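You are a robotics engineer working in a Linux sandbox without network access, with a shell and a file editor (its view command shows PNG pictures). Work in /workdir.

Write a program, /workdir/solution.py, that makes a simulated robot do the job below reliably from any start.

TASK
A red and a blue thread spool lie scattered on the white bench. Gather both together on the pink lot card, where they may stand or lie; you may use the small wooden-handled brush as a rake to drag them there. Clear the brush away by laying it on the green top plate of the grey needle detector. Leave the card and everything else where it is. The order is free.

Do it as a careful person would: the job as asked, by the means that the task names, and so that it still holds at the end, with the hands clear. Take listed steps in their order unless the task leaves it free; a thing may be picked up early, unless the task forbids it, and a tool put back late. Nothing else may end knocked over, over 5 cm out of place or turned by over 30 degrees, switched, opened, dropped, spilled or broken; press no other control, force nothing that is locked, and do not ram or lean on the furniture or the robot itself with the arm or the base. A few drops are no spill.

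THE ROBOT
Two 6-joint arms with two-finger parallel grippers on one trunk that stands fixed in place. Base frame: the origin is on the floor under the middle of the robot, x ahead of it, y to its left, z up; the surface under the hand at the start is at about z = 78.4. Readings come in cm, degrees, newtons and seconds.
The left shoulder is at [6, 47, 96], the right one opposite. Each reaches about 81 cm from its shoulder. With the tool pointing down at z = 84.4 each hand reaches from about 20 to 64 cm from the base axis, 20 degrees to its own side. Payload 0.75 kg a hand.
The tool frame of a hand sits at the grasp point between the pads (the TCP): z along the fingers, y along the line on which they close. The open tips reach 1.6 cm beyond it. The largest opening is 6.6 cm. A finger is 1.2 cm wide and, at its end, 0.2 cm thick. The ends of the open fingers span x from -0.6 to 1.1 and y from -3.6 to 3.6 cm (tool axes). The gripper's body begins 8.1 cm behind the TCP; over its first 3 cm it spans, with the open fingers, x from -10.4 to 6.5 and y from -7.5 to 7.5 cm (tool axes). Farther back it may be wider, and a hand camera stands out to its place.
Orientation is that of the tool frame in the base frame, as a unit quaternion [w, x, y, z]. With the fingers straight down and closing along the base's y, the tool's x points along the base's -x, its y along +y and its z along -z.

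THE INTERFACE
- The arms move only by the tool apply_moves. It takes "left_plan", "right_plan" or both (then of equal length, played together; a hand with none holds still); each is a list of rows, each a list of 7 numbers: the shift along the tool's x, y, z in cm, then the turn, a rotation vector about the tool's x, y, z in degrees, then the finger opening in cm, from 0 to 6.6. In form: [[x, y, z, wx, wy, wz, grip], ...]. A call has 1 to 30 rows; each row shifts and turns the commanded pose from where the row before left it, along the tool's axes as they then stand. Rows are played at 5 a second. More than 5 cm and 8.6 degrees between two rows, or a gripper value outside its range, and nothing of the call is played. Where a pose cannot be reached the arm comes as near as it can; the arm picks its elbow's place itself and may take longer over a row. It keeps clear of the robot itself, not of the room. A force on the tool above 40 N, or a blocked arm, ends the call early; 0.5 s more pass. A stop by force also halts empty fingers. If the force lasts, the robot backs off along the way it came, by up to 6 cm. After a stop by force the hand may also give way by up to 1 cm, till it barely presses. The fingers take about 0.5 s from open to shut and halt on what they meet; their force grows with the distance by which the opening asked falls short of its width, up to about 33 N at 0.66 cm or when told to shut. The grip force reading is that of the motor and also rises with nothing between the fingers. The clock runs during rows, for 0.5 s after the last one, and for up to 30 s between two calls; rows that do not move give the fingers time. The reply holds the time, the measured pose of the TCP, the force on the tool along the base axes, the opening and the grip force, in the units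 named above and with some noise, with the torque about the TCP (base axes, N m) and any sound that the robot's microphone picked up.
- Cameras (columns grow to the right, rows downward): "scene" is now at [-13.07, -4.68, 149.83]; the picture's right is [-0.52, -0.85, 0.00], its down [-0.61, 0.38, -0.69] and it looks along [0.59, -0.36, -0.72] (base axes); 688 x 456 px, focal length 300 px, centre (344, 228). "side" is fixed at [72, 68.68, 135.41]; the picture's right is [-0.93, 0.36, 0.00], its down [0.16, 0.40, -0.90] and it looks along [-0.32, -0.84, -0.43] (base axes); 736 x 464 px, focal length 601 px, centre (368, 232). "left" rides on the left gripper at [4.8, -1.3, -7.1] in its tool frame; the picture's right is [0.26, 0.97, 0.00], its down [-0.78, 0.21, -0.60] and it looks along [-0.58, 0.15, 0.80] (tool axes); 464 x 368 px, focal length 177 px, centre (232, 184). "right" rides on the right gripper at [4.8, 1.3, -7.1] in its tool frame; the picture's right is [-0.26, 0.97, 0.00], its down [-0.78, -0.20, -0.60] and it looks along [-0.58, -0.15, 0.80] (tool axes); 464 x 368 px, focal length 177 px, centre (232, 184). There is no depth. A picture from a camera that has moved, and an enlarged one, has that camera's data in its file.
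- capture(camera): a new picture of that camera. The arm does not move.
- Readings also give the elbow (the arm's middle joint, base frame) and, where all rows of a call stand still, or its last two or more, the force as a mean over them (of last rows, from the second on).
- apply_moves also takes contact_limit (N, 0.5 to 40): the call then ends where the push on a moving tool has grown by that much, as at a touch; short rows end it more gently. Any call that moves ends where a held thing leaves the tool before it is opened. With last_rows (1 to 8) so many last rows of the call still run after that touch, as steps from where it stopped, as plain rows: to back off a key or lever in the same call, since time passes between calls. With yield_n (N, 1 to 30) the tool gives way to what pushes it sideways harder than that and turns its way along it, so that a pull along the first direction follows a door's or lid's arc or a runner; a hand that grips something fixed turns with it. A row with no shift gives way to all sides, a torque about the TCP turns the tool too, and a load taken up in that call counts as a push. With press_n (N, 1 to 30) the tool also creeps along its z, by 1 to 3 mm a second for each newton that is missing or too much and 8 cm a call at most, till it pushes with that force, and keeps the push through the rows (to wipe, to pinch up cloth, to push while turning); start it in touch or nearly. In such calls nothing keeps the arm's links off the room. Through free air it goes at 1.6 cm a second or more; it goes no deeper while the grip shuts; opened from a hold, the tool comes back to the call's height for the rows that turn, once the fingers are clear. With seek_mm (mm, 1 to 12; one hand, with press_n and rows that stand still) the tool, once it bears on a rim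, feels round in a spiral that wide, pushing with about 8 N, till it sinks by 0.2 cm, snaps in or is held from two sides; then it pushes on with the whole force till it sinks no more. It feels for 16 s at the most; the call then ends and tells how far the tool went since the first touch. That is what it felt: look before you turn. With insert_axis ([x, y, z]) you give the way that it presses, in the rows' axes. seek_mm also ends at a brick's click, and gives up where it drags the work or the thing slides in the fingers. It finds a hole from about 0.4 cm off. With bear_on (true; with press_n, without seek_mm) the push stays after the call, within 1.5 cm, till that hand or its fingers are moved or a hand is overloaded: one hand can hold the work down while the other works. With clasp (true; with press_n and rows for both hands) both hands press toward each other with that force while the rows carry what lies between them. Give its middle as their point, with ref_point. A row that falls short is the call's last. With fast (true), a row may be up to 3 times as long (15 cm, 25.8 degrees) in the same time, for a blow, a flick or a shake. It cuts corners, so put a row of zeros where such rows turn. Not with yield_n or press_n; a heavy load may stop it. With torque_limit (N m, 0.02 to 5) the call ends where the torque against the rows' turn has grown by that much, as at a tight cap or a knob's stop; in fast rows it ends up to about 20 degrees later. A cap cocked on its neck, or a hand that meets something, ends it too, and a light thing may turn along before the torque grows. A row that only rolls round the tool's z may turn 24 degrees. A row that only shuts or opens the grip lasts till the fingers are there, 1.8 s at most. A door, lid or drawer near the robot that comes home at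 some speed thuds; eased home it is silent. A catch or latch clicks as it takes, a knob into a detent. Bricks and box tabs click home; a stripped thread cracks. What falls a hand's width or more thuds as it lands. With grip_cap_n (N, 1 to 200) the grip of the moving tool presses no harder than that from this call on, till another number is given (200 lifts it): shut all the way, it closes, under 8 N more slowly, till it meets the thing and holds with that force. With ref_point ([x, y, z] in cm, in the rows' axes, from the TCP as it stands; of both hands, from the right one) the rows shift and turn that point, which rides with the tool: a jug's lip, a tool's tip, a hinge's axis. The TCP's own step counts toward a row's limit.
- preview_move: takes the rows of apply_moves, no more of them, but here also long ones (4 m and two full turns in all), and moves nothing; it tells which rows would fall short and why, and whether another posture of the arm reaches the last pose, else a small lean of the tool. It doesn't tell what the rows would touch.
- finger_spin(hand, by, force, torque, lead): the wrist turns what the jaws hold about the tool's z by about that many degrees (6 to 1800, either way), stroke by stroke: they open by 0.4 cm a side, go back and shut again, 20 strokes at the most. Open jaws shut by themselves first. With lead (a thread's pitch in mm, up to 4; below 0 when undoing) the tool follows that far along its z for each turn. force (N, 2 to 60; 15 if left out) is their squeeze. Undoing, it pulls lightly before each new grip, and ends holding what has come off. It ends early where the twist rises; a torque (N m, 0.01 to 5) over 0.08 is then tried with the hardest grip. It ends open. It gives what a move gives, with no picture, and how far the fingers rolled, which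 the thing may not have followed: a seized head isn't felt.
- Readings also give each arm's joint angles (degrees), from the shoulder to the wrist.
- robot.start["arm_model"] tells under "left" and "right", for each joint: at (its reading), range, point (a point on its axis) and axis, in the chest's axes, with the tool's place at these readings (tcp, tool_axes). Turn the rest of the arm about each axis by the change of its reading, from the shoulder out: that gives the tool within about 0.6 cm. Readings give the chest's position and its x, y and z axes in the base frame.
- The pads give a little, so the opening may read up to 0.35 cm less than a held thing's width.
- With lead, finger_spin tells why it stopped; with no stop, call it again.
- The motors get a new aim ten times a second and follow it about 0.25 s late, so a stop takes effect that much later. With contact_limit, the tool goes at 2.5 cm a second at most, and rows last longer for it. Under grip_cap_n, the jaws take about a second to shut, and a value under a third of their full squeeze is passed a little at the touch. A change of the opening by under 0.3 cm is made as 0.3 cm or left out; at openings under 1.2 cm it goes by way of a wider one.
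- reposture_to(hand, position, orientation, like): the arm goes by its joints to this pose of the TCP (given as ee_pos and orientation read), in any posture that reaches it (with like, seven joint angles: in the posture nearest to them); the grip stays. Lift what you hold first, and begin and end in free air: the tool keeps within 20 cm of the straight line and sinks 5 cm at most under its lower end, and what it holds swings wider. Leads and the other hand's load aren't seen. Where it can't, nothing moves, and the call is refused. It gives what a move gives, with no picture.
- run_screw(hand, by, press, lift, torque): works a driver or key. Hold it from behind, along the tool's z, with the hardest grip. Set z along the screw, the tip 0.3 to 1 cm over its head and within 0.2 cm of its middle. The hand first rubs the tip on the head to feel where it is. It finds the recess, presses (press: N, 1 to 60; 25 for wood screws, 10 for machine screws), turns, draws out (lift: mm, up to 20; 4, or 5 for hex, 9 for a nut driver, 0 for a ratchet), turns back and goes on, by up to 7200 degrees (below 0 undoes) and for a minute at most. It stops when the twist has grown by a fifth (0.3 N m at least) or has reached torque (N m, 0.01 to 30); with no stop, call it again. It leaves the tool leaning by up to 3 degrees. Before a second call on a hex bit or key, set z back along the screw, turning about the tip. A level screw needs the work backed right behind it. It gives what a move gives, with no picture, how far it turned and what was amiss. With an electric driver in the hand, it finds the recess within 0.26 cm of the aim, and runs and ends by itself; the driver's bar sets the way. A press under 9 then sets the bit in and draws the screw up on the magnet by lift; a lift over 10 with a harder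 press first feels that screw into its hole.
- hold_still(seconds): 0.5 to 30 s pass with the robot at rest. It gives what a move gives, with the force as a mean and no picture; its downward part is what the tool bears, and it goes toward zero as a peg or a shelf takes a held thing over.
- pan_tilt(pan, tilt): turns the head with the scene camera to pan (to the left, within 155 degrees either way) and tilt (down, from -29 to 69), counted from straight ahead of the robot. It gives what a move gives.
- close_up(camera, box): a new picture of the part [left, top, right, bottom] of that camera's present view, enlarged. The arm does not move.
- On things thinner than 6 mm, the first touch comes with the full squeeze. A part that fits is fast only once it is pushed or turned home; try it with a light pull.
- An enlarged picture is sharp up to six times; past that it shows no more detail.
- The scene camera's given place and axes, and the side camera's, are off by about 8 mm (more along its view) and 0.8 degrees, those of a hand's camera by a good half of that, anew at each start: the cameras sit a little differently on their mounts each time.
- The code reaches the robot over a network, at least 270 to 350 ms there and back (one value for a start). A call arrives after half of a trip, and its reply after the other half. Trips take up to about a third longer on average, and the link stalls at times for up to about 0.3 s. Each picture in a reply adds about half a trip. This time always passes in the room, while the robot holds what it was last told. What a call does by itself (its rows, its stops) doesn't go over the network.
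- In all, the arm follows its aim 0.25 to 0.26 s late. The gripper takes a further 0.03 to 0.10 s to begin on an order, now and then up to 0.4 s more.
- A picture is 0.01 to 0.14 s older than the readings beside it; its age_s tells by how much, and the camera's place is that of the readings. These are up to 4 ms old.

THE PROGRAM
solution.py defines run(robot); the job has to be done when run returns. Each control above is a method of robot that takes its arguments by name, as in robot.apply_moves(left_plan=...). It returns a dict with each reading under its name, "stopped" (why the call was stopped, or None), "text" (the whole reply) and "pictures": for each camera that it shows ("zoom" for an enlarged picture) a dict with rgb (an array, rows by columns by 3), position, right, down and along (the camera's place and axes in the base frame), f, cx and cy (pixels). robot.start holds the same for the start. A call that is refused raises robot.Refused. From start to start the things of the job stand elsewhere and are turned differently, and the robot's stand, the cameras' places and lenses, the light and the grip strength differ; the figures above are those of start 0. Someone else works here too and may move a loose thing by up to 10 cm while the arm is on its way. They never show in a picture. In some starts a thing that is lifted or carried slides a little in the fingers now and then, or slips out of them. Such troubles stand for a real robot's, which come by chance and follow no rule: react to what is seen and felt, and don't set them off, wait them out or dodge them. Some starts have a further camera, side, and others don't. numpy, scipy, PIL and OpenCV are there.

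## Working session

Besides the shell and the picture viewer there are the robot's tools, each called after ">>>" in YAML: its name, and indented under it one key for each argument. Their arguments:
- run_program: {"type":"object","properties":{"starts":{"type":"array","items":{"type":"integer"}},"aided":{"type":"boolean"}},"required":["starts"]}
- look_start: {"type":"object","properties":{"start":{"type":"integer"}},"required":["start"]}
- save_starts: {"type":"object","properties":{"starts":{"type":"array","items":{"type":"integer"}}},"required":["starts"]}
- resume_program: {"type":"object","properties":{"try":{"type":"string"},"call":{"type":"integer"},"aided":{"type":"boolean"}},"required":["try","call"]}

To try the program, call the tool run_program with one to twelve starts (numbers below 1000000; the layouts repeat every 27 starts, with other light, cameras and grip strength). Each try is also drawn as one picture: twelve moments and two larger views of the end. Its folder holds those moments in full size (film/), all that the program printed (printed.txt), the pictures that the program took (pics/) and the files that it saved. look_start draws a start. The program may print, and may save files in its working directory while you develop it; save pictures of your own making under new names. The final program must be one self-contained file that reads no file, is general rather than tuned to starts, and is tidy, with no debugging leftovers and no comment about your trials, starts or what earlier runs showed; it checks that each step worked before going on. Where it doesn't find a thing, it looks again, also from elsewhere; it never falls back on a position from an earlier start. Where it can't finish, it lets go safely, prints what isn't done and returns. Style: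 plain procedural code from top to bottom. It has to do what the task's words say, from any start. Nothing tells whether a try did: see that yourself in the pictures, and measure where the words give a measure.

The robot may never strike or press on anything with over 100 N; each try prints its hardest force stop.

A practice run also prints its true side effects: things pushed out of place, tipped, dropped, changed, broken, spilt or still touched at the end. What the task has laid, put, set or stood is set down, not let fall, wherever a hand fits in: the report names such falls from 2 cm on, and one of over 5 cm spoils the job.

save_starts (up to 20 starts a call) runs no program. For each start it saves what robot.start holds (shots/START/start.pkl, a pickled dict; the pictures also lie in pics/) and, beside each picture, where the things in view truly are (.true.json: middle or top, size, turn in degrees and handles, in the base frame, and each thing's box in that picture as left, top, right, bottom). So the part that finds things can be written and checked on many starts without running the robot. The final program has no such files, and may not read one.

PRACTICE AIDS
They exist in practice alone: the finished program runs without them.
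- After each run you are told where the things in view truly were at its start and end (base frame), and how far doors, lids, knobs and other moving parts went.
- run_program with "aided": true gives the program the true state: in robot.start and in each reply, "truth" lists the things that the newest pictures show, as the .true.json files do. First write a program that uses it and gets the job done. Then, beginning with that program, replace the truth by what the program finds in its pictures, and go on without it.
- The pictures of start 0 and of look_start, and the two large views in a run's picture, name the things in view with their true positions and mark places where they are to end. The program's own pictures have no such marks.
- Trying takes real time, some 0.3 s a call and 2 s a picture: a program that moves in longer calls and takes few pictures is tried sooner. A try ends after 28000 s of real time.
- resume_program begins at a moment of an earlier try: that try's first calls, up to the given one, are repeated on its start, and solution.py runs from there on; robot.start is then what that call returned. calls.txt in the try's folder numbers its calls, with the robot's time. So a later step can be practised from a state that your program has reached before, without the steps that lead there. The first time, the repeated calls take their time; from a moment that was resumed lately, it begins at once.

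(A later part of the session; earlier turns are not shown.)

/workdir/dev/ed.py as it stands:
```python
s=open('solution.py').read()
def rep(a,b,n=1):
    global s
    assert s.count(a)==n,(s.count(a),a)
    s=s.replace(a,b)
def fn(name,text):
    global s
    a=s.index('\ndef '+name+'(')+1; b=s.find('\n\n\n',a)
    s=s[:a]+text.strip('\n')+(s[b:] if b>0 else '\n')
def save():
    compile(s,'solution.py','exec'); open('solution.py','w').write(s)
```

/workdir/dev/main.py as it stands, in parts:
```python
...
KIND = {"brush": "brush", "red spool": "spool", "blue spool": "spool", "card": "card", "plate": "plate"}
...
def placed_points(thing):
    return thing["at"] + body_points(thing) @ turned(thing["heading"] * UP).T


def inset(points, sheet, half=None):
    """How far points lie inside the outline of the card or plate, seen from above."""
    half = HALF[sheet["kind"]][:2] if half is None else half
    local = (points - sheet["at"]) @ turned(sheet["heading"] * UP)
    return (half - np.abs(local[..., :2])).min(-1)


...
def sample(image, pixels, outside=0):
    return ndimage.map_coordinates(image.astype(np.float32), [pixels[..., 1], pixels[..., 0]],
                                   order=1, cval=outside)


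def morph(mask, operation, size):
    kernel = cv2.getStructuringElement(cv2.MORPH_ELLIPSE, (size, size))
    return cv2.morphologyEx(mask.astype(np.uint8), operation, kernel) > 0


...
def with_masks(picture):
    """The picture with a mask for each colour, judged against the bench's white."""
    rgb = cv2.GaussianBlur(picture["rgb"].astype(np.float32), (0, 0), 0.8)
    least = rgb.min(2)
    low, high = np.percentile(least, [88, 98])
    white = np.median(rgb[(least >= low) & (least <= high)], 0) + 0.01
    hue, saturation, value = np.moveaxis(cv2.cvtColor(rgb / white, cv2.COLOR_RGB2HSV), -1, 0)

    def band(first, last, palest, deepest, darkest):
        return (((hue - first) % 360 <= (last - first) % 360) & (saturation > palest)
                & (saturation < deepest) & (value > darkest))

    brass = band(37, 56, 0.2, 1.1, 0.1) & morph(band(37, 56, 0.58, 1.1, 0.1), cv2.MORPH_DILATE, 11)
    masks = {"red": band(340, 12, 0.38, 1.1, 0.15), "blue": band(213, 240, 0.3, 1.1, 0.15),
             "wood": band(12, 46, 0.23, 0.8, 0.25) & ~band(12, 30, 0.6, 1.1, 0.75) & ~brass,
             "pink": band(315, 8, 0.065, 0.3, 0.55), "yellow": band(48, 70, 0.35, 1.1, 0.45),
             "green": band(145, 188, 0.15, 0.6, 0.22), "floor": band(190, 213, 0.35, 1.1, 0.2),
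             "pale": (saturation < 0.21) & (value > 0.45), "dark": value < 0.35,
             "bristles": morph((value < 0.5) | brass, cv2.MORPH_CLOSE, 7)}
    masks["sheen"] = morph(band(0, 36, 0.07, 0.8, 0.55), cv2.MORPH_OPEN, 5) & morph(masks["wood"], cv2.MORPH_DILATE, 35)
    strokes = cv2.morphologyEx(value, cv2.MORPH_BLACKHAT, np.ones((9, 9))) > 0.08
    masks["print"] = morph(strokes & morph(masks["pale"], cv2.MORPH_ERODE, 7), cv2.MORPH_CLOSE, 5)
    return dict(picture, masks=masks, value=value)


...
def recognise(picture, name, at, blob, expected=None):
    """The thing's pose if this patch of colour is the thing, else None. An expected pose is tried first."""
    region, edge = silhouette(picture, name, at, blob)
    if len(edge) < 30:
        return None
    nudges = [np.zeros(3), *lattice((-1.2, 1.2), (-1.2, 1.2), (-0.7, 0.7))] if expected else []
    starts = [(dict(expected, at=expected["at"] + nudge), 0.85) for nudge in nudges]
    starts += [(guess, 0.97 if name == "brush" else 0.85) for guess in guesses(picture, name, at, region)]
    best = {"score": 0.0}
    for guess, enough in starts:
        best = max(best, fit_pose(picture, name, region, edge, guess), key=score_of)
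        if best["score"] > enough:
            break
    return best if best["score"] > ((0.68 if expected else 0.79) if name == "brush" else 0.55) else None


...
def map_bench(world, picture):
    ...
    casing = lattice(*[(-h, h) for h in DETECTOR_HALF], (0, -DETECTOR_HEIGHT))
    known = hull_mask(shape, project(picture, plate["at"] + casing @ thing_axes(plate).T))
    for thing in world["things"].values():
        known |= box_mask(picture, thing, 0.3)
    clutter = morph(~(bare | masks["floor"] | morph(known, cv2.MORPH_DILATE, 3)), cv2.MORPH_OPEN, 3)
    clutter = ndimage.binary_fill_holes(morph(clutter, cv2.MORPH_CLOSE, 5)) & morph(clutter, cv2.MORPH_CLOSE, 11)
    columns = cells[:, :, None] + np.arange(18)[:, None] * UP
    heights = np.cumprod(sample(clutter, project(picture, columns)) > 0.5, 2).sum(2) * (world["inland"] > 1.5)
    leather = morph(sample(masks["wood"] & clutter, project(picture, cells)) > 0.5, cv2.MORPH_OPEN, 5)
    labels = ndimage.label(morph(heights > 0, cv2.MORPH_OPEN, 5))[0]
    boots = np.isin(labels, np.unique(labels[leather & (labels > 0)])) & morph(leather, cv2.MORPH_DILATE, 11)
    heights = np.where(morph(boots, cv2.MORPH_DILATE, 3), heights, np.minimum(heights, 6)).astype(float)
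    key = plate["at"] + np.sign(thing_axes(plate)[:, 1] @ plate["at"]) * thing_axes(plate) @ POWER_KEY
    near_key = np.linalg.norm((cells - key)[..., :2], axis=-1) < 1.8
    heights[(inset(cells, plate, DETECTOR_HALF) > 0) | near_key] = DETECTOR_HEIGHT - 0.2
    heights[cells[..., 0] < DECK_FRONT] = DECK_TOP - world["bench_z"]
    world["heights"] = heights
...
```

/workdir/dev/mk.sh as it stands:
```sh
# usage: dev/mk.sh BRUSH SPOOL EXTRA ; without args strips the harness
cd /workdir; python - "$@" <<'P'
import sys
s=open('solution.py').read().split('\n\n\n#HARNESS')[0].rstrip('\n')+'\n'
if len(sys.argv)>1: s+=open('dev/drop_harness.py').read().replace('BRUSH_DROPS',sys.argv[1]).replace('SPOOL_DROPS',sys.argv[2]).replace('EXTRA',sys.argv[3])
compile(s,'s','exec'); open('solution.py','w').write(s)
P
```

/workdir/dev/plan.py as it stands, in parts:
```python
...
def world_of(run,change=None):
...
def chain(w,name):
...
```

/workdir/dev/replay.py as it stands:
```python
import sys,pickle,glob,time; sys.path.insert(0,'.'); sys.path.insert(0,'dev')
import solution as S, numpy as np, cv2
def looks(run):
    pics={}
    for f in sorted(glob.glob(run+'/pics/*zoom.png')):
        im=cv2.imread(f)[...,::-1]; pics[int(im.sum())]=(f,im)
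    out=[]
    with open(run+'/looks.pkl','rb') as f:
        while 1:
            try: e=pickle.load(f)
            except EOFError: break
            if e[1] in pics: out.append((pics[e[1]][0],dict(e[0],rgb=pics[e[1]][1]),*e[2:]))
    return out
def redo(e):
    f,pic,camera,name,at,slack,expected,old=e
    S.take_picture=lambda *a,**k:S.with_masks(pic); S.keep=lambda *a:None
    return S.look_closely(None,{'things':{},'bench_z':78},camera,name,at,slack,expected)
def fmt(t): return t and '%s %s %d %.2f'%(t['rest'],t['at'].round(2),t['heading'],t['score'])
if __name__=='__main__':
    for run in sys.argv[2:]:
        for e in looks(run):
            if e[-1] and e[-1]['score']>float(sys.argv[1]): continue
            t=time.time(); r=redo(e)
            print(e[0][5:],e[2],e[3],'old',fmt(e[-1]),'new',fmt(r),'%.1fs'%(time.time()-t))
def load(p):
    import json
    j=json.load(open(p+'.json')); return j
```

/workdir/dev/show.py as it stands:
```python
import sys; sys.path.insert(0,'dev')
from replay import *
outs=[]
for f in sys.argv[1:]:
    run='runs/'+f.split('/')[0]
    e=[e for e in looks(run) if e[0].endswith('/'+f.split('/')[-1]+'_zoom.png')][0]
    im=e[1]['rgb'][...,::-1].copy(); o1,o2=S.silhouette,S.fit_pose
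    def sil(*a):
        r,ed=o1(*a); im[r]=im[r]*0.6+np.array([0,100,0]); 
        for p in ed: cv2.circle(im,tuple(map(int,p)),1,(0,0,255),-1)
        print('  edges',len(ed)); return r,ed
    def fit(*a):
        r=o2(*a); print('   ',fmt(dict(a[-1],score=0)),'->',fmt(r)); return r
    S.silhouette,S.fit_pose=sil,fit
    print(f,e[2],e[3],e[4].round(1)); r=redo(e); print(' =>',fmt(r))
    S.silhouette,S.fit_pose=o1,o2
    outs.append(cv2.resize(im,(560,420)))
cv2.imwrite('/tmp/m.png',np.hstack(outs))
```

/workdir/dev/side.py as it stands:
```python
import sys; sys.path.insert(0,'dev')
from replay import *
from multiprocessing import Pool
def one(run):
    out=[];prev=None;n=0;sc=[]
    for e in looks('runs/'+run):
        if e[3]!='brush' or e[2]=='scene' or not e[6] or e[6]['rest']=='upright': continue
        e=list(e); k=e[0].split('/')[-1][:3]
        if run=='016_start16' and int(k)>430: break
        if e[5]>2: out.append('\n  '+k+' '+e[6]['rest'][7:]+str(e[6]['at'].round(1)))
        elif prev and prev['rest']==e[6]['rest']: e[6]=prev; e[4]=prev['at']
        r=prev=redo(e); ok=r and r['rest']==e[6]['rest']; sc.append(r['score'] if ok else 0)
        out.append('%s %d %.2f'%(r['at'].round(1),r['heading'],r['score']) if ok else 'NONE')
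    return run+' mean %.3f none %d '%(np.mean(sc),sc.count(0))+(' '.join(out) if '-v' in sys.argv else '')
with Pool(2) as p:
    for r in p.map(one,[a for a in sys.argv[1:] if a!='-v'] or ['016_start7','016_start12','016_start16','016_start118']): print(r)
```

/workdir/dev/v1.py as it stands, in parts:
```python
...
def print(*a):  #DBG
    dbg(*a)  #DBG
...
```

```bash
cd /workdir && OMP_NUM_THREADS=1 python dev/show.py 017_start3/151 017_start3/171 017_start3/023 > /tmp/o.txt; cp /tmp/m.png /tmp/m1.png; OMP_NUM_THREADS=1 python dev/show.py 017_start119/243 017_start12/090 017_start3/368 >> /tmp/o.txt; python -c "
import cv2,numpy as np; cv2.imwrite('/tmp/m.png',cv2.resize(np.vstack([cv2.imread('/tmp/m1.png'),cv2.imread('/tmp/m.png')]),None,fx=.85,fy=.85))"; awk '!/^    /{print;n=0} /^    /{if(n++<1)print}' /tmp/o.txt | cut -c1-140
```

```text
017_start3/151 left brush [70.1 36.7 87.4]
  edges 160
    upright [70.13 36.75 87.44] -170 0.00 -> upright [68.49 37.13 87.52] -171 0.64
  edges 160
    upright [70.13 36.75 87.44] -170 0.00 -> upright [68.48 37.12 87.59] -171 0.65
 => None
017_start3/171 left brush [68.7 36.5 87.4]
  edges 160
    upright [68.69 36.52 87.41] -172 0.00 -> upright [68.64 36.44 87.36] -172 0.61
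  edges 160
    upright [68.69 36.52 87.41] -172 0.00 -> upright [68.67 36.43 87.4 ] -172 0.64
 => None
017_start3/023 left brush [46.2 11.4 79. ]
 => None
017_start119/243 right brush [ 51.6 -25.1  79.5]
 => None
017_start12/090 right red spool [37.3  2.2 79.1]
 => None
017_start3/368 left card [45.5 36.3 78. ]
  edges 160
    upright [45.46 36.33 77.96] 101 0.00 -> upright [45.06 33.76 78.33] 99 0.43
  edges 160
    upright [45.46 36.33 77.96] 101 0.00 -> upright [44.91 35.9  78.15] 99 0.51
 => upright [44.95 36.61 77.39] 99 0.57
```

View /tmp/m.png

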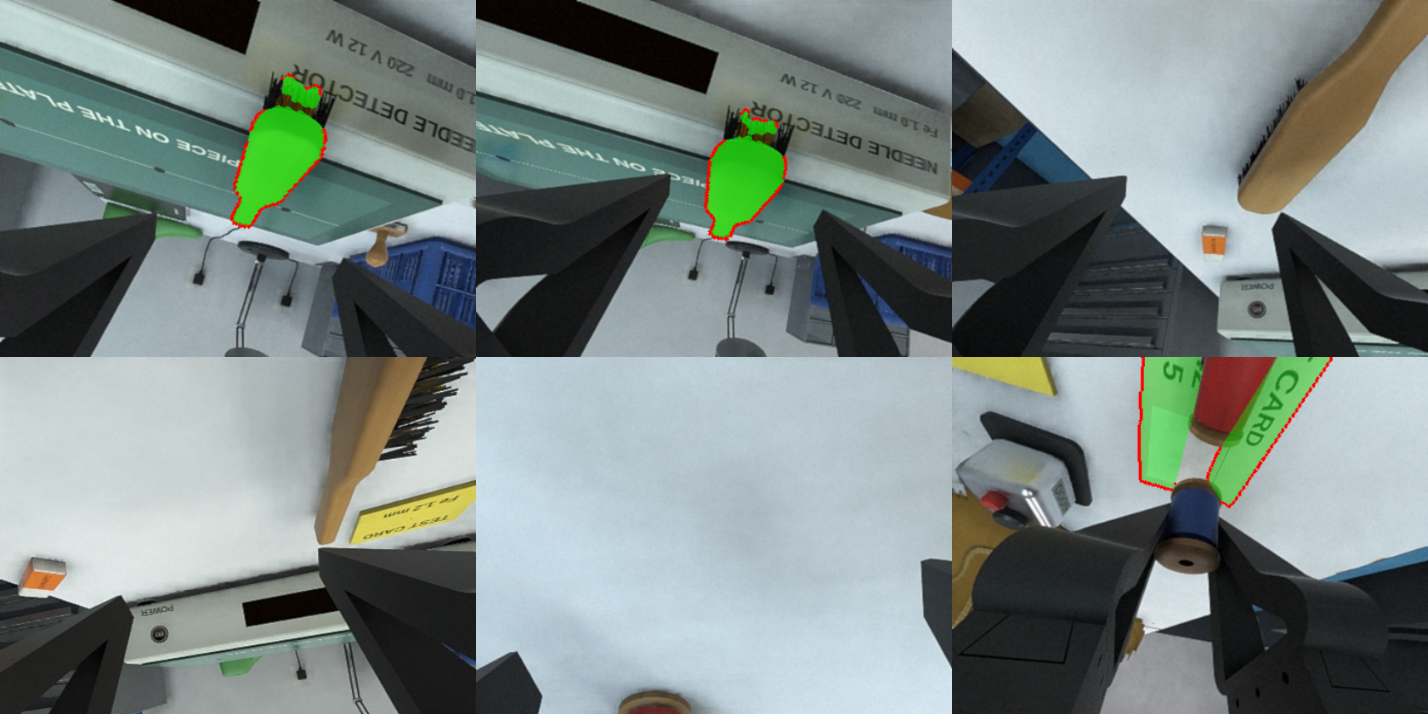

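```bash
cd /workdir && cat > /tmp/a.py <<'P'
import sys; sys.path.insert(0,'dev')
from replay import *
def hsv(rgb):
    rgb = cv2.GaussianBlur(rgb.astype(np.float32), (0, 0), 0.8)
    least = rgb.min(2); low, high = np.percentile(least, [88, 98])
    white = np.median(rgb[(least >= low) & (least <= high)], 0) + 0.01
    return np.moveaxis(cv2.cvtColor(rgb / white, cv2.COLOR_RGB2HSV), -1, 0)
for f,boxes in (('017_start3/pics/151',{'brass':(278,80,312,105),'woodend':(262,118,305,135),'wood':(250,150,290,180)}),('017_start12/pics/342',{'brass':(270,70,292,100),'wood':(250,60,262,160)})):
    h,s,v=hsv(cv2.imread('runs/'+f+'_zoom.png')[...,::-1])
    for k,(a,b,c,d) in boxes.items():
        sl=np.s_[b:d,a:c]; m=(s[sl]>0.23)&(v[sl]>0.25)
        print(f,k,m.sum(),*[np.percentile(x[sl][m],[5,50,95]).round(2) for x in (h,s,v)])
P
python /tmp/a.py
```

```text
017_start3/pics/151 brass 713 [32.85 35.44 51.76] [0.25 0.47 0.85] [0.31 0.48 0.65]
017_start3/pics/151 woodend 727 [26.79 28.46 30.88] [0.46 0.5  0.54] [0.53 0.58 0.69]
017_start3/pics/151 wood 1200 [31.11 31.97 32.76] [0.46 0.48 0.49] [0.92 0.96 1.  ][ WARN:0@0.231] global loadsave.cpp:275 findDecoder imread_('runs/017_start12/pics/342_zoom.png'): can't open/read file: check file path/integrity
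Traceback (most recent call last):
  File "/tmp/a.py", line 9, in <module>
    h,s,v=hsv(cv2.imread('runs/'+f+'_zoom.png')[...,::-1])
              ~~~~~~~~~~~~~~~~~~~~~~~~~~~~~~~~~^^^^^^^^^^
TypeError: 'NoneType' object is not subscriptable
```

```bash
cd /workdir && python - <<'P'
import sys; sys.path.insert(0,'dev'); from ed import *
a=s.index('    brass = band('); b=s.index('             "pink": band')
s0=s
import ed
ed.s=s[:a]+'''    tan = band(12, 46, 0.23, 0.8, 0.25) & ~band(12, 30, 0.6, 1.1, 0.75)
    deep_brass = band(37, 56, 0.58, 1.1, 0.1) | band(32, 56, 0.68, 1.1, 0.2)
    brass = band(32, 56, 0.2, 1.1, 0.1) & morph(deep_brass, cv2.MORPH_DILATE, 5)
    brass |= band(37, 56, 0.2, 1.1, 0.1) & morph(deep_brass, cv2.MORPH_DILATE, 11)
    masks = {"red": band(340, 12, 0.38, 1.1, 0.15), "blue": band(213, 240, 0.3, 1.1, 0.15),
             "tan": tan, "wood": tan & ~brass,
'''+s[b:]
rep('''sample(masks["wood"] & clutter''','''sample(masks["tan"] & clutter''')
rep("(0.68 if expected else 0.79)","(0.62 if expected else 0.79)")
save()
P
OMP_NUM_THREADS=1 python dev/side.py; OMP_NUM_THREADS=1 python dev/show.py 017_start3/151 017_start3/171 017_start3/398 015_start117/022 | grep "=>"
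cat > dev/flush.py <<'P'
import sys; sys.path.insert(0,'dev')
from plan import *
def last(run,k=1):
    w=world_of(run); L=open(run+'/log.txt').read().split('slipped')[k].split('Moving')[0]
    for m in re.finditer(r'seen (\w+(?: spool)?) (.*?) \[(.*?)\] (-?\d+)',L):
        w['things'][m[1]]={'kind':S.KIND[m[1]],'rest':m[2],'at':np.array([float(v) for v in m[3].split()]),'heading':float(m[4])}
    return w
if __name__=='__main__':
  for r in ('016_start22','017_start16','017_start9','015_start118'):
    w=last('runs/'+r); b=w['things']['brush']; print(r,b['rest'],'gap %.1f'%(-S.inset(S.placed_points(b),w['things']['plate'],S.DETECTOR_HALF).max()),chain(w,'brush'))
P
OMP_NUM_THREADS=1 python dev/flush.py
```

```text
016_start7 mean 0.975 none 0 
016_start12 mean 0.970 none 0 
016_start16 mean 0.929 none 1 
016_start118 mean 0.959 none 0 
 => upright [69.85 37.36 87.38] -171 0.99
 => upright [69.89 36.63 87.22] -172 0.99
 => None
 => None
016_start22 on its back gap -0.3 NONE
017_start16 on its back gap 1.3 ('left', 20, -30, 180, 2.2) o4.9 c14.5>bench [50. 24.] h-170 (1s) | ('left', 45, 0, 180, 2.6) o6.6 c3.7>plate [75. 35.] h140 (0s) | m3.8
017_start9 on its back gap 1.3 ('left', 20, 30, 180, 2.2) o4.9 c20.1>bench [54. 32.] h120 (1s) | ('left', 50, 0, 180, 2.6) o6.6 c7.4>plate [81. 41.] h170 (0s) | m2.0
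015_start118 on its right gap 0.3 ('left', 20, -15, 180, 6.0) o5.8 c14.3>bench [54. 32.] h140 (1s) | ('left', 45, 0, 180, 2.6) o6.6 c4.2>plate [77. 40.] h150 (0s) | m2.7
```

```bash
cd /workdir && OMP_NUM_THREADS=1 python dev/show.py 017_start3/398 017_start3/417 017_start3/396 > /tmp/o.txt;  awk '!/^    /{print;n=0} /^    /{if(n++<1)print}' /tmp/o.txt | cut -c1-140
```

```text
017_start3/398 left brush [68.7 36.9 87.3]
  edges 160
    upright [68.67 36.85 87.31] -171 0.00 -> upright [68.44 36.81 87.41] -171 0.58
  edges 160
    upright [68.67 36.85 87.31] -171 0.00 -> upright [68.41 36.75 87.49] -172 0.60
 => None
017_start3/417 left brush [69.  36.3 87.3]
  edges 160
    upright [68.99 36.26 87.27] -173 0.00 -> upright [69.09 36.27 87.33] -173 0.69
 => upright [69.86 36.37 87.23] -173 0.95
017_start3/396 left brush [69.5 36.8 87.5]
  edges 160
    upright [69.5  36.82 87.46] -171 0.00 -> upright [69.71 37.   87.21] -171 0.99
 => upright [69.71 37.   87.21] -171 0.99
```

View /tmp/m.png

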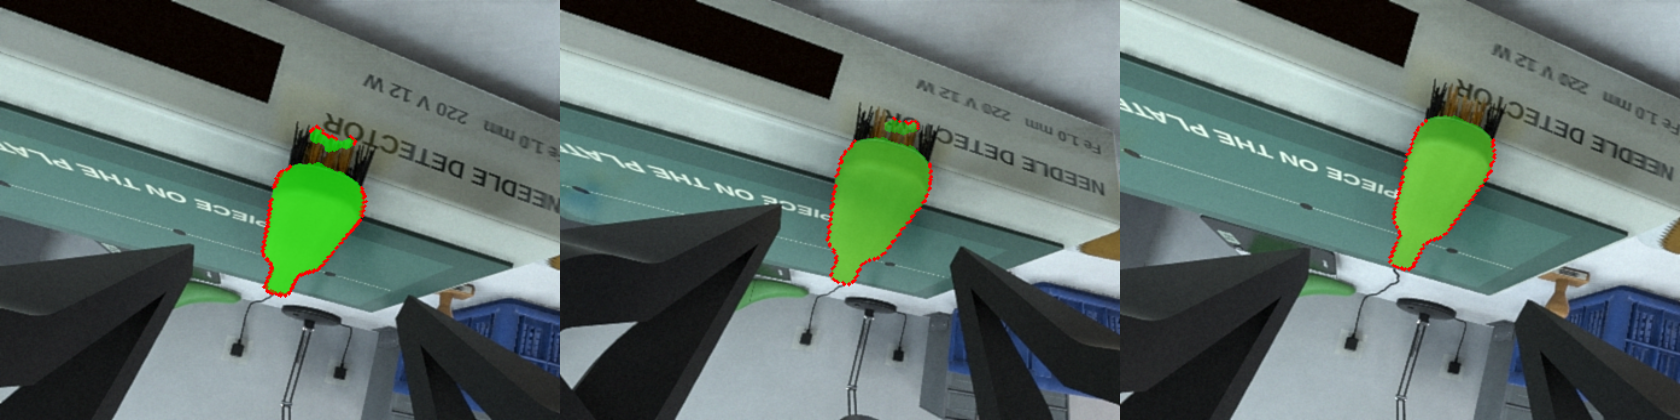

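```bash
cd /workdir && cp solution.py dev/main.py; bash dev/mk.sh 2 0 0
```

```text
(no output)
```

>>> run_program:
  starts: [16,9,22,5,14,20]
  aided: true

```text
start 16: the program ran to its end; ended at 276 s after 205 calls; force stops 0; side effects: none; picture: runs/018_start16/film.png
truly, at the start (base frame, cm): thread spool middle [43.1, 70.6, 79.2], turned -23.0 degrees; lot card top [45.0, 43.9, 77.1], turned 67.0 degrees; thread spool middle [33.9, 48.9, 79.2], turned 49.0 degrees; suede brush middle [43.0, 17.2, 78.5], turned 75.0 degrees; detector plate top [78.1, 26.7, 85.2], turned -80.0 degrees; eraser middle [59.1, 9.1, 77.6], turned -14.0 degrees; lot card middle [45.0, 43.9, 77.1], turned 70.0 degrees; count key middle [55.6, 47.3, 82.2], slid to -0.0 (shut 0.0, open 0.5); detector power key middle [68.2, 8.8, 82.0], slid to -0.0 (shut 0.0, open 0.2)
truly, at the end (base frame, cm): thread spool middle [43.6, 41.9, 79.3], turned -4.0 degrees; lot card top [45.1, 43.9, 77.1], turned 67.0 degrees; thread spool middle [46.5, 46.5, 79.3], turned 50.0 degrees; suede brush middle [75.5, 34.7, 86.7], turned 146.0 degrees; detector plate top [78.1, 26.7, 85.2], turned -80.0 degrees; lot card middle [45.1, 43.9, 77.1], turned 70.0 degrees; zero key middle [55.8, 45.3, 82.2], slid to -0.0 (shut 0.0, open 0.5); count key middle [55.6, 47.3, 82.2], slid to -0.0 (shut 0.0, open 0.5)
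truly, parts that move: count key slides from 0 (shut) to 5 (open) mm: -0 at the start, -0 to -0 on the way, -0 at the end; detector power key slides from 0 (shut) to 2 (open) mm: -0 at the start, -0 to -0 on the way, -0 at the end; zero key slides from 0 (shut) to 5 (open) mm: -0 at the start, -0 to -0 on the way, -0 at the end

start 9: the program ran to its end; ended at 414 s after 293 calls; force stops 0; side effects: none; picture: runs/018_start9/film.png
truly, at the start (base frame, cm): thread spool middle [47.5, 70.4, 80.8], turned 45.0 degrees; lot card top [35.6, 44.4, 78.7], turned -131.0 degrees; thread spool middle [24.9, 62.4, 80.8], turned -120.0 degrees; suede brush middle [37.4, 26.0, 80.0], turned 10.0 degrees; detector plate top [79.4, 31.5, 86.8], turned -86.0 degrees; lot card middle [35.6, 44.4, 78.6], turned -128.0 degrees; zero key middle [57.0, 48.0, 83.7], slid to -0.0 (shut 0.0, open 0.5); count key middle [56.8, 49.9, 83.7], slid to -0.0 (shut 0.0, open 0.5); tally counter middle [56.9, 49.1, 81.0], turned -86.0 degrees; detector test card middle [58.5, 39.2, 78.9], turned -80.0 degrees; eraser middle [58.8, 11.7, 79.2], turned -16.0 degrees; single boot upper from beside the counter middle [62.0, 65.1, 85.3]
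truly, at the end (base frame, cm): thread spool middle [34.1, 42.5, 80.8], turned 55.0 degrees; lot card top [35.6, 44.4, 78.7], turned -131.0 degrees; thread spool middle [37.3, 46.6, 80.8], turned -161.0 degrees; suede brush middle [79.7, 39.8, 88.2], turned 161.0 degrees; detector plate top [79.4, 31.5, 86.8], turned -86.0 degrees; lot card middle [35.6, 44.4, 78.6], turned -128.0 degrees; zero key middle [57.0, 48.0, 83.7], slid to -0.0 (shut 0.0, open 0.5); count key middle [56.8, 49.9, 83.7], slid to -0.0 (shut 0.0, open 0.5); tied bundle of ten uppers middle [45.1, -84.4, 100.9], turned 3.0 degrees
truly, parts that move: zero key slides from 0 (shut) to 5 (open) mm: -0 at the start, -0 to -0 on the way, -0 at the end; count key slides from 0 (shut) to 5 (open) mm: -0 at the start, -0 to -0 on the way, -0 at the end; detector power key slides from 0 (shut) to 2 (open) mm: -0 at the start, -0 to -0 on the way, -0 at the end

start 22: the program ran to its end; ended at 308 s after 228 calls; force stops 0; side effects: suede brush was dropped, not set down; suede brush was let fall 10 cm into its place; picture: runs/018_start22/film.png
truly, at the start (base frame, cm): thread spool middle [58.2, -11.1, 79.7], turned -150.0 degrees; lot card top [48.2, -20.5, 77.6], turned 59.0 degrees; thread spool middle [68.2, -18.4, 79.7], turned -123.0 degrees; suede brush middle [52.7, -44.6, 78.9], turned -177.0 degrees; detector plate top [78.2, -57.4, 85.7], turned -130.0 degrees; lot card middle [48.2, -20.5, 77.5], turned 62.0 degrees; eraser middle [49.6, -57.6, 78.1], turned -60.0 degrees
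truly, at the end (base frame, cm): thread spool middle [47.2, -23.1, 79.7], turned -130.0 degrees; lot card top [48.2, -20.4, 77.6], turned 59.0 degrees; thread spool middle [49.7, -18.3, 79.7], turned -146.0 degrees; suede brush middle [63.1, -53.1, 78.9], turned -130.0 degrees; detector plate top [78.2, -57.4, 85.7], turned -130.0 degrees
truly, parts that move: detector power key slides from 0 (shut) to 2 (open) mm: -0 at the start, -0 to -0 on the way, -0 at the end; count key slides from 0 (shut) to 5 (open) mm: -0 at the start, -0 to -0 on the way, -0 at the end; zero key slides from 0 (shut) to 5 (open) mm: -0 at the start, -0 to -0 on the way, -0 at the end

start 5: the program ran to its end; ended at 363 s after 240 calls; force stops 0; side effects: none; picture: runs/018_start5/film.png
truly, at the start (base frame, cm): thread spool middle [51.2, 7.3, 80.5], turned 46.0 degrees; lot card top [32.6, -12.9, 78.4], turned 174.0 degrees; thread spool middle [43.4, 2.7, 80.5], turned 66.0 degrees; suede brush middle [29.2, -26.7, 79.7], turned -114.0 degrees; detector plate top [76.4, -22.2, 86.5], turned -96.0 degrees; count key middle [57.5, -0.1, 83.4], slid to -0.0 (shut 0.0, open 0.5); zero key middle [57.3, -2.1, 83.4], slid to -0.0 (shut 0.0, open 0.5); lot card middle [32.6, -12.9, 78.3], turned 177.0 degrees; tally counter middle [57.4, -0.9, 80.7], turned -96.0 degrees; detector test card middle [57.3, -10.9, 78.6], turned -90.0 degrees; single boot upper from beside the counter middle [65.3, 13.9, 85.0]
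truly, at the end (base frame, cm): thread spool middle [28.9, -12.8, 80.5], turned 46.0 degrees; lot card top [32.6, -12.9, 78.4], turned 174.0 degrees; thread spool middle [35.2, -13.4, 80.5], turned 62.0 degrees; suede brush middle [74.5, -33.9, 88.1], turned -162.0 degrees; detector plate top [76.4, -22.2, 86.5], turned -96.0 degrees; eraser middle [52.7, -38.1, 78.9], turned -26.0 degrees
truly, parts that move: count key slides from 0 (shut) to 5 (open) mm: -0 at the start, -0 to -0 on the way, -0 at the end; zero key slides from 0 (shut) to 5 (open) mm: -0 at the start, -0 to -0 on the way, -0 at the end; detector power key slides from 0 (shut) to 2 (open) mm: -0 at the start, -0 to -0 on the way, -0 at the end

start 14: the program ran to its end; ended at 970 s after 496 calls; force stops 1, the hardest at 40 N; side effects: upper b was pushed out of place; picture: runs/018_start14/film.png
truly, at the start (base frame, cm): thread spool middle [51.3, 5.7, 79.4], turned 41.0 degrees; lot card top [33.3, -12.6, 77.3], turned 60.0 degrees; thread spool middle [30.3, 9.6, 79.4], turned 97.0 degrees; suede brush middle [37.8, -30.9, 78.7], turned 45.0 degrees; detector plate top [78.6, -29.1, 85.4], turned -95.0 degrees; top boot upper from the right pile of two middle [58.8, 78.5, 84.8]; bottom boot upper from the right pile of two middle [58.9, 78.4, 83.9]; leather offcut middle [44.2, 86.2, 77.4], turned -105.0 degrees; lot card middle [33.3, -12.6, 77.3], turned 63.0 degrees; leather offcut middle [49.6, 87.7, 77.4], turned -105.0 degrees; detector test card middle [59.2, -18.4, 77.5], turned -89.0 degrees; eraser middle [55.3, -45.7, 77.9], turned -25.0 degrees; top boot upper from the left pile of two middle [57.5, 98.3, 84.8]; tally counter middle [59.1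, -8.3, 79.7], turned -95.0 degrees; single boot upper from beside the glue smear middle [74.3, 48.7, 83.9]
truly, at the end (base frame, cm): thread spool middle [34.8, -10.1, 79.5], turned -9.0 degrees; lot card top [33.3, -12.7, 77.3], turned 60.0 degrees; thread spool middle [31.9, -15.1, 79.5], turned 76.0 degrees; suede brush middle [77.6, -37.6, 86.9], turned -158.0 degrees; detector plate top [78.6, -29.1, 85.4], turned -95.0 degrees
truly, parts that move: zero key slides from 0 (shut) to 5 (open) mm: -0 at the start, -0 to -0 on the way, -0 at the end; detector power key slides from 0 (shut) to 2 (open) mm: -0 at the start, -0 to -0 on the way, -0 at the end; count key slides from 0 (shut) to 5 (open) mm: -0 at the start, -0 to -0 on the way, -0 at the end

start 20: the program ran to its end; ended at 374 s after 264 calls; force stops 0; side effects: none; picture: runs/018_start20/film.png
truly, at the start (base frame, cm): thread spool middle [46.6, 1.4, 79.2], turned -168.0 degrees; lot card top [47.0, -25.1, 77.1], turned -66.0 degrees; thread spool middle [35.7, -13.7, 79.2], turned 172.0 degrees; suede brush middle [39.6, -54.5, 78.5], turned -86.0 degrees; detector plate top [79.2, -39.6, 85.2], turned -88.0 degrees; top boot upper from the right pile of two middle [47.0, 64.9, 84.6]; bottom boot upper from the right pile of two middle [47.1, 64.9, 83.7]; single boot upper from beside the glue smear middle [65.9, 37.1, 83.7]; leather offcut middle [31.7, 71.0, 77.2], turned -98.0 degrees; lot card middle [47.0, -25.1, 77.1], turned -63.0 degrees; leather offcut middle [36.8, 73.0, 77.2], turned -98.0 degrees; eraser middle [58.0, -58.8, 77.7], turned -18.0 degrees; detector test card middle [58.7, -31.2, 77.3], turned -82.0 degrees; count key middle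 [57.4, -20.5, 82.2], slid to -0.0 (shut 0.0, open 0.5); top boot upper from the left pile of two middle [43.5, 84.5, 84.6]; bottom boot upper from the left pile of two middle [43.6, 84.5, 83.7]
truly, at the end (base frame, cm): thread spool middle [47.5, -26.8, 79.3], turned 90.0 degrees; lot card top [47.0, -25.1, 77.1], turned -66.0 degrees; thread spool middle [45.5, -22.5, 79.3], turned 152.0 degrees; suede brush middle [78.9, -42.8, 86.9], turned -178.0 degrees; detector plate top [79.2, -39.6, 85.2], turned -88.0 degrees; top boot upper from the right pile of two middle [47.0, 64.9, 84.6]; bottom boot upper from the right pile of two middle [47.1, 64.9, 83.7]
truly, parts that move: count key slides from 0 (shut) to 5 (open) mm: -0 at the start, -0 to -0 on the way, -0 at the end; detector power key slides from 0 (shut) to 2 (open) mm: -0 at the start, -0 to -0 on the way, -0 at the end; zero key slides from 0 (shut) to 5 (open) mm: -0 at the start, -0 to -0 on the way, -0 at the end
```

```bash
cd /workdir && python dev/rs.py 018 | sed 's/!The brush is not where it was seen./NWS/; s/tcp \[[^]]*\]//' | cut -c1-230 | grep -v "^  \(red\|blue\)>card . [0-9,.]* c[0-9.+]* g[0-9.]* car[0-9.]* z[-0-9.]* F[0-9.]* $" | awk '/^018/{n=0} {if(n++<12)print}'
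```

```text
018_start5 
  brush>plate r 40,0,180,2.6 c2.1+4.4 g3.13 !DROP at -0 !stop: stopped in row 8 (right hand): the held thing left the tool; the SLIP  true brush [36.7, -27.6, 79.7] -129.0 0 h1.0 
  brush>plate r 40,0,180,2.6 c1.4+4.0 !look None  NWS 
  brush>bench r 0,0,180,2.6 c0.1+7.4 g3.1 car1.7 z-0.01 F12.8 
  brush>plate r 45,0,180,2.6 c0.5+3.2 g3.1 !DROP at -8 SLIP ?brush on its right 1.0  true brush [42.2, -30.9, 79.9] -27.0 84 h1.2 
  brush>plate r 35,0,180,2.6 c1.0+5.5 g2.7 car2.8 z0.46 F7.7 
  blue>card l 30,0,0,0 c0.1+1.1 g2.12 car2.8 z-0.37 F10.0 DONE
018_start9 
  brush>bench l 20,0,0,2.2 c0.2+10.3 g3.09 car2. z-0.13 F15.0 
  brush>plate l 50,0,180,2.6 c0.5+4.5 g3.09 !DROP at -6 SLIP  true brush [62.9, 36.7, 80.3] -94.0 14 h1.7 
  brush>bench l 0,30,180,2.2,o6.2 c3.6+10.1 g1.69 !The fingers missed the brush. 
  brush>bench l 20,15,180,6.0,o6.2 c4.5+8.9 g3.38 car1. z-0.22 F8.7 
  brush>plate l 45,0,180,2.6 c0.4+4.9 g3.09 !DROP at 0 SLIP  true brush [68.8, 41.8, 87.8] -172.0 0 h9.2 
  brush>plate l 50,0,180,2.6 c1.6+4.4 g3.11 car3. z0.23 F9.2 
  blue>card l 20,0,0,0 c0.0+0.3 g1.94 car1.9 z-0.59 F14.7 DONE
018_start14 
  brush>bench r 20,0,0,2.2 c0.1+8.0 g3.08 car1.7 z-0.33 F17.1 
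  brush>plate r 45,0,180,2.6 c0.5+3.5 g3.08 !DROP at -6 SLIP ?brush on its back 0.9  true brush [45.1, -33.0, 78.7] -68.0 180 h0.9 
  brush>plate r 45,0,180,2.6 c0.5+4.2 g3.1 !DROP at -3 SLIP  true brush [61.8, -33.6, 78.7] -115.0 180 h0.9 
  brush>bench r 20,15,180,2.2,o6.2 c3.6+8.5 g2.98 car2.7 z0.07 F12.2 
  brush>plate r 45,0,180,2.6 c1.0+4.1 g3.1 car2.8 z0.26 F7.5 ?brush on its back 1.0 
  red>card r 20,0,0,0 c0.0+0.0 g2.02 car1. z-0.27 F9.9 ?brush on its left 0.8 
  brush>bench l 20,30,180,6.0,o4.5 c12.0+11.6 !stop: stopped in row 4 (left hand): the force on the tool passed its l !The way to the brush is not clear. !stop: short ['left hand out of reach, approached as far as the arm can !The
  brush>bench l 0,30,0,6.0,o5.8 c12.3+9.3 !look None  NWS 
  brush>bench l 0,30,0,2.2,o5.8 c4.4+9.3 !look None  NWS 
  brush>bench l 20,15,180,2.2,o5.8 c4.6+9.5 NWS 
  brush>bench l 0,15,0,2.2,o4.5 c3.4+9.3 !look None  NWS 
018_start16 
  brush>plate l 45,0,180,2.6 c0.4+2.2 !look None  NWS 
  brush>plate l 45,0,180,2.6 c0.5+2.0 g3.06 !DROP at -5 SLIP ?brush on its right 0.9  true brush [56.5, 25.3, 78.6] 127.0 84 h0.7 
  brush>plate l 45,0,180,2.6 c0.4+2.3 g2.69 !DROP at -4 SLIP ?brush on its back 0.9  true brush [59.6, 20.8, 78.5] 115.0 180 h0.6 
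  brush>plate l 45,0,180,2.6 c0.8+2.9 g3.08 car2.8 z-0.9 F8.1 
  red>card l 10,0,0,0 c0.1+0.0 g2.07 car1.9 sheet[-0.,-0.5,-1.3],-6,0.56 z0.07 F11.9 
  blue>card l 20,0,0,0 c0.0+0.3 g2.12 car2.3 z-0.18 F13.3 DONE
018_start20 
  brush>plate r 50,0,180,2.6 c0.6+3.9 g3.08 !DROP at -2 SLIP ?brush on its back 0.9  true brush [55.8, -33.9, 78.9] -128.0 176 h0.9 
  brush>plate r 45,0,180,2.6 c0.4+5.4 g3.07 !DROP at -8 !stop: stopped in row 6 (right hand): the held thing left the tool; the SLIP ?brush on its right 0.9  true brush [59.7, -38.5, 78.7] -131.0 84 h0.7 
  brush>plate r 45,0,180,2.6 c0.4+4.6 NWS 
  brush>plate r 50,0,180,2.6 c0.4+3.4 NWS 
  brush>plate r 45,0,180,2.6 c1.9+4.5 NWS 
  brush>plate r 50,0,180,2.6 c1.9+3.4 NWS 
  brush>plate r 40,0,180,2.6 c0.3+7.3 g2.69 car2.8 z-0.36 F6.3 ?brush on its left 0.9 DONE
018_start22 
  brush>plate r 20,0,180,2.6 c0.0+4.7 !The brush needs another grip. 
  brush>plate r 40,0,180,2.6 c3.1+2.1 g3.08 !DROP at -2 SLIP  true brush [63.1, -50.7, 78.9] -145.0 0 h1.1 
  brush>bench r 20,15,180,6.0,o6.2 c3.9+6.0 g3.24 car0.8 z-0.03 F12.0 
  brush>plate r 45,0,180,2.6 c0.4+1.8 g3.08 !DROP at -4 SLIP  true brush [62.4, -52.6, 78.9] -133.0 0 h1.1 
  brush>bench r 0,30,180,6.0,o6.2 c8.3+6.1 g0.0 !The fingers missed the brush. 
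  blue>card r 20,0,0,0 c0.3+0.1 g2.0 car2.8 z-0.23 F8.5 !Not done: the brush is not seen on the plate.
```

```bash
cd /workdir && bash dev/mk.sh; OMP_NUM_THREADS=1 python - <<'P'
import sys; sys.path.insert(0,'dev')
from replay import *
L=[e for e in looks('runs/018_start14') if e[3]=='brush' and not e[6]]
for e in L[5:26]: print(e[0][-12:-9],e[2],e[4].round(),fmt(e[-1]))
P
grep -A2 "style 45 0 180 2.6 o6.6 skew 0 cost 0.4+4.6\|cost 0.4+3.4\|cost 1.9" runs/018_start20/log.txt | grep look; grep "seen brush" runs/018_start20/log.txt | sed -n 3,4p; grep -B8 "fingers missed" runs/018_start22/log.txt | cut -c1-150
```

```text
202 scene [32. 11. 79.] None
203 scene [67. 11. 79.] None
204 scene [72. 78. 79.] None
206 scene [ 78. -36.  87.] on its back [ 77.76 -36.69  87.3 ] -158 1.00
248 scene [ 34. -14.  79.] None
249 scene [71. 78. 79.] on its left [69.71 82.48 79.02] -70 0.85
269 scene [ 34. -14.  79.] None
270 scene [68. 11. 79.] None
271 scene [71. 78. 79.] None
272 scene [69. 82. 79.] on its left [69.53 82.2  79.11] -70 0.85
289 scene [ 34. -14.  79.] None
290 scene [67. 77. 79.] on its left [65.16 81.88 78.96] -69 0.88
305 scene [67. 11. 79.] None
306 scene [ 34. -14.  79.] None
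307 scene [64. 75. 79.] on its left [62.18 79.02 78.98] -68 0.85
322 scene [ 34. -14.  79.] None
323 scene [64. 75. 79.] on its left [61.79 78.7  79.31] -67 0.85
338 scene [ 34. -14.  79.] None
339 scene [67. 11. 79.] None
340 scene [67. 31. 79.] None
341 scene [62. 79. 79.] on its left [59.43 77.9  79.41] -65 0.83
    look ('on its right', ([ 60.  , -38.48,  79.94]), -131, (0.92)) tcp [ 53.98 -45.36  87.71]
    look ('on its right', ([ 59.99, -38.7 ,  79.92]), -132, (0.89)) tcp [ 54.58 -44.36  85.1 ]
    look ('on its right', ([ 60.  , -38.77,  80.13]), -131, (0.89)) tcp [ 53.32 -46.31  87.09]
    look ('on its right', ([ 60.06, -38.87,  80.04]), -132, (0.86)) tcp [ 54.47 -44.79  84.98]
    look ('on its right', ([ 59.83, -38.76,  80.04]), -131, (0.85)) tcp [ 53.84 -46.12  87.82]
    look ('on its right', ([ 60.06, -38.6 ,  79.81]), -131, (0.91)) tcp [ 54.64 -44.63  85.43]
    look ('on its right', ([ 60.25, -38.68,  79.95]), -132, (0.91)) tcp [ 53.54 -46.14  85.48]
    look ('on its left', ([ 60.35, -38.54,  79.6 ]), 48, (0.94)) tcp [ 54.95 -44.93  84.91]
  seen brush on its right [ 61.2 -39.2  79.6] -132 score 0.97 z 79.5
  seen brush on its right [ 61.2 -39.2  79.6] -132 score 0.97 z 79.6
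    true brush [62.4, -52.6, 78.9] -133.0 0 h1.1
Moving the brush onto the bench with the right hand.
    style 0 30 180 6.0 o6.2 skew -8 cost 8.3+6.1 t 162.6
    look ('upright', ([ 62.98, -51.81,  79.62]), -133, (0.98)) tcp [ 51.75 -53.74  89.47]
    look ('upright', ([ 62.87, -51.78,  79.6 ]), -133, (0.98)) tcp [ 53.71 -53.72  86.93]
    look ('upright', ([ 62.82, -51.77,  79.52]), -133, (0.98)) tcp [ 55.2  -54.13  85.29]
    off [ 0.05 -0.03  0.08] press -0.7 [-15.5, 1.4, 5.1]
    gap 0.0 shift [1.89 1.01 0.31] [ -0.  34.   0.  93. -39.  39. -11.]
The fingers missed the brush.
```

```bash
cd /workdir && OMP_NUM_THREADS=1 python - <<'P'
import sys; sys.path.insert(0,'dev')
from replay import *
L=[e for e in looks('runs/018_start20') if e[3]=='brush' and e[6] and e[6]['rest']=='on its right']
for e in L[:15]: print(e[0][-12:-9],fmt(e[-1]))
P
ls runs/018_start14/pics/24*_scene.png
```

```text
094 on its right [ 60.   -38.48  79.94] -131 0.92
096 on its right [ 59.99 -38.7   79.92] -131 0.89
099 on its left [ 60.26 -38.49  79.38] 48 0.93
116 on its right [ 60.   -38.77  80.13] -131 0.89
118 on its right [ 60.06 -38.87  80.04] -131 0.86
120 on its left [ 60.42 -38.5   79.42] 48 0.95
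136 on its right [ 59.83 -38.76  80.04] -131 0.85
139 on its right [ 60.06 -38.6   79.81] -131 0.91
141 on its left [ 60.27 -38.49  79.35] 48 0.92
243 on its right [ 60.25 -38.68  79.95] -131 0.91
245 on its left [ 60.35 -38.54  79.6 ] 48 0.94
261 on its right [ 59.97 -38.35  79.76] -131 0.93
263 on its right [ 59.9  -38.59  79.76] -131 0.89
265 on its right [ 60.1  -38.49  79.52] -131 0.92
runs/018_start14/pics/246_scene.png
```

```bash
cd /workdir && OMP_NUM_THREADS=1 python dev/show.py 018_start20/099 018_start14/249 > /tmp/o.txt;  awk '!/^    /{print;n=0} /^    /{if(n++<1)print}' /tmp/o.txt | cut -c1-140; python -c "
import cv2,numpy as np; cv2.imwrite('/tmp/m.png',np.hstack([cv2.imread('/tmp/m.png'),cv2.resize(cv2.imread('runs/018_start14/pics/246_scene.png'),(634,420))]))"
```

```text
018_start20/099 right brush [ 60.  -38.7  79.9]
  edges 160
    on its right [ 59.99 -38.7   79.92] -131 0.00 -> on its right [ 59.19 -39.81  79.96] -131 0.52
 => on its left [ 60.26 -38.49  79.38] 48 0.93
018_start14/249 scene brush [71.4 77.8 79.2]
  edges 160
    upright [71.82 79.18 79.24] 96 0.00 -> upright [72.25 76.21 78.96] 110 0.36
 => on its left [69.71 82.48 79.02] -70 0.85
```

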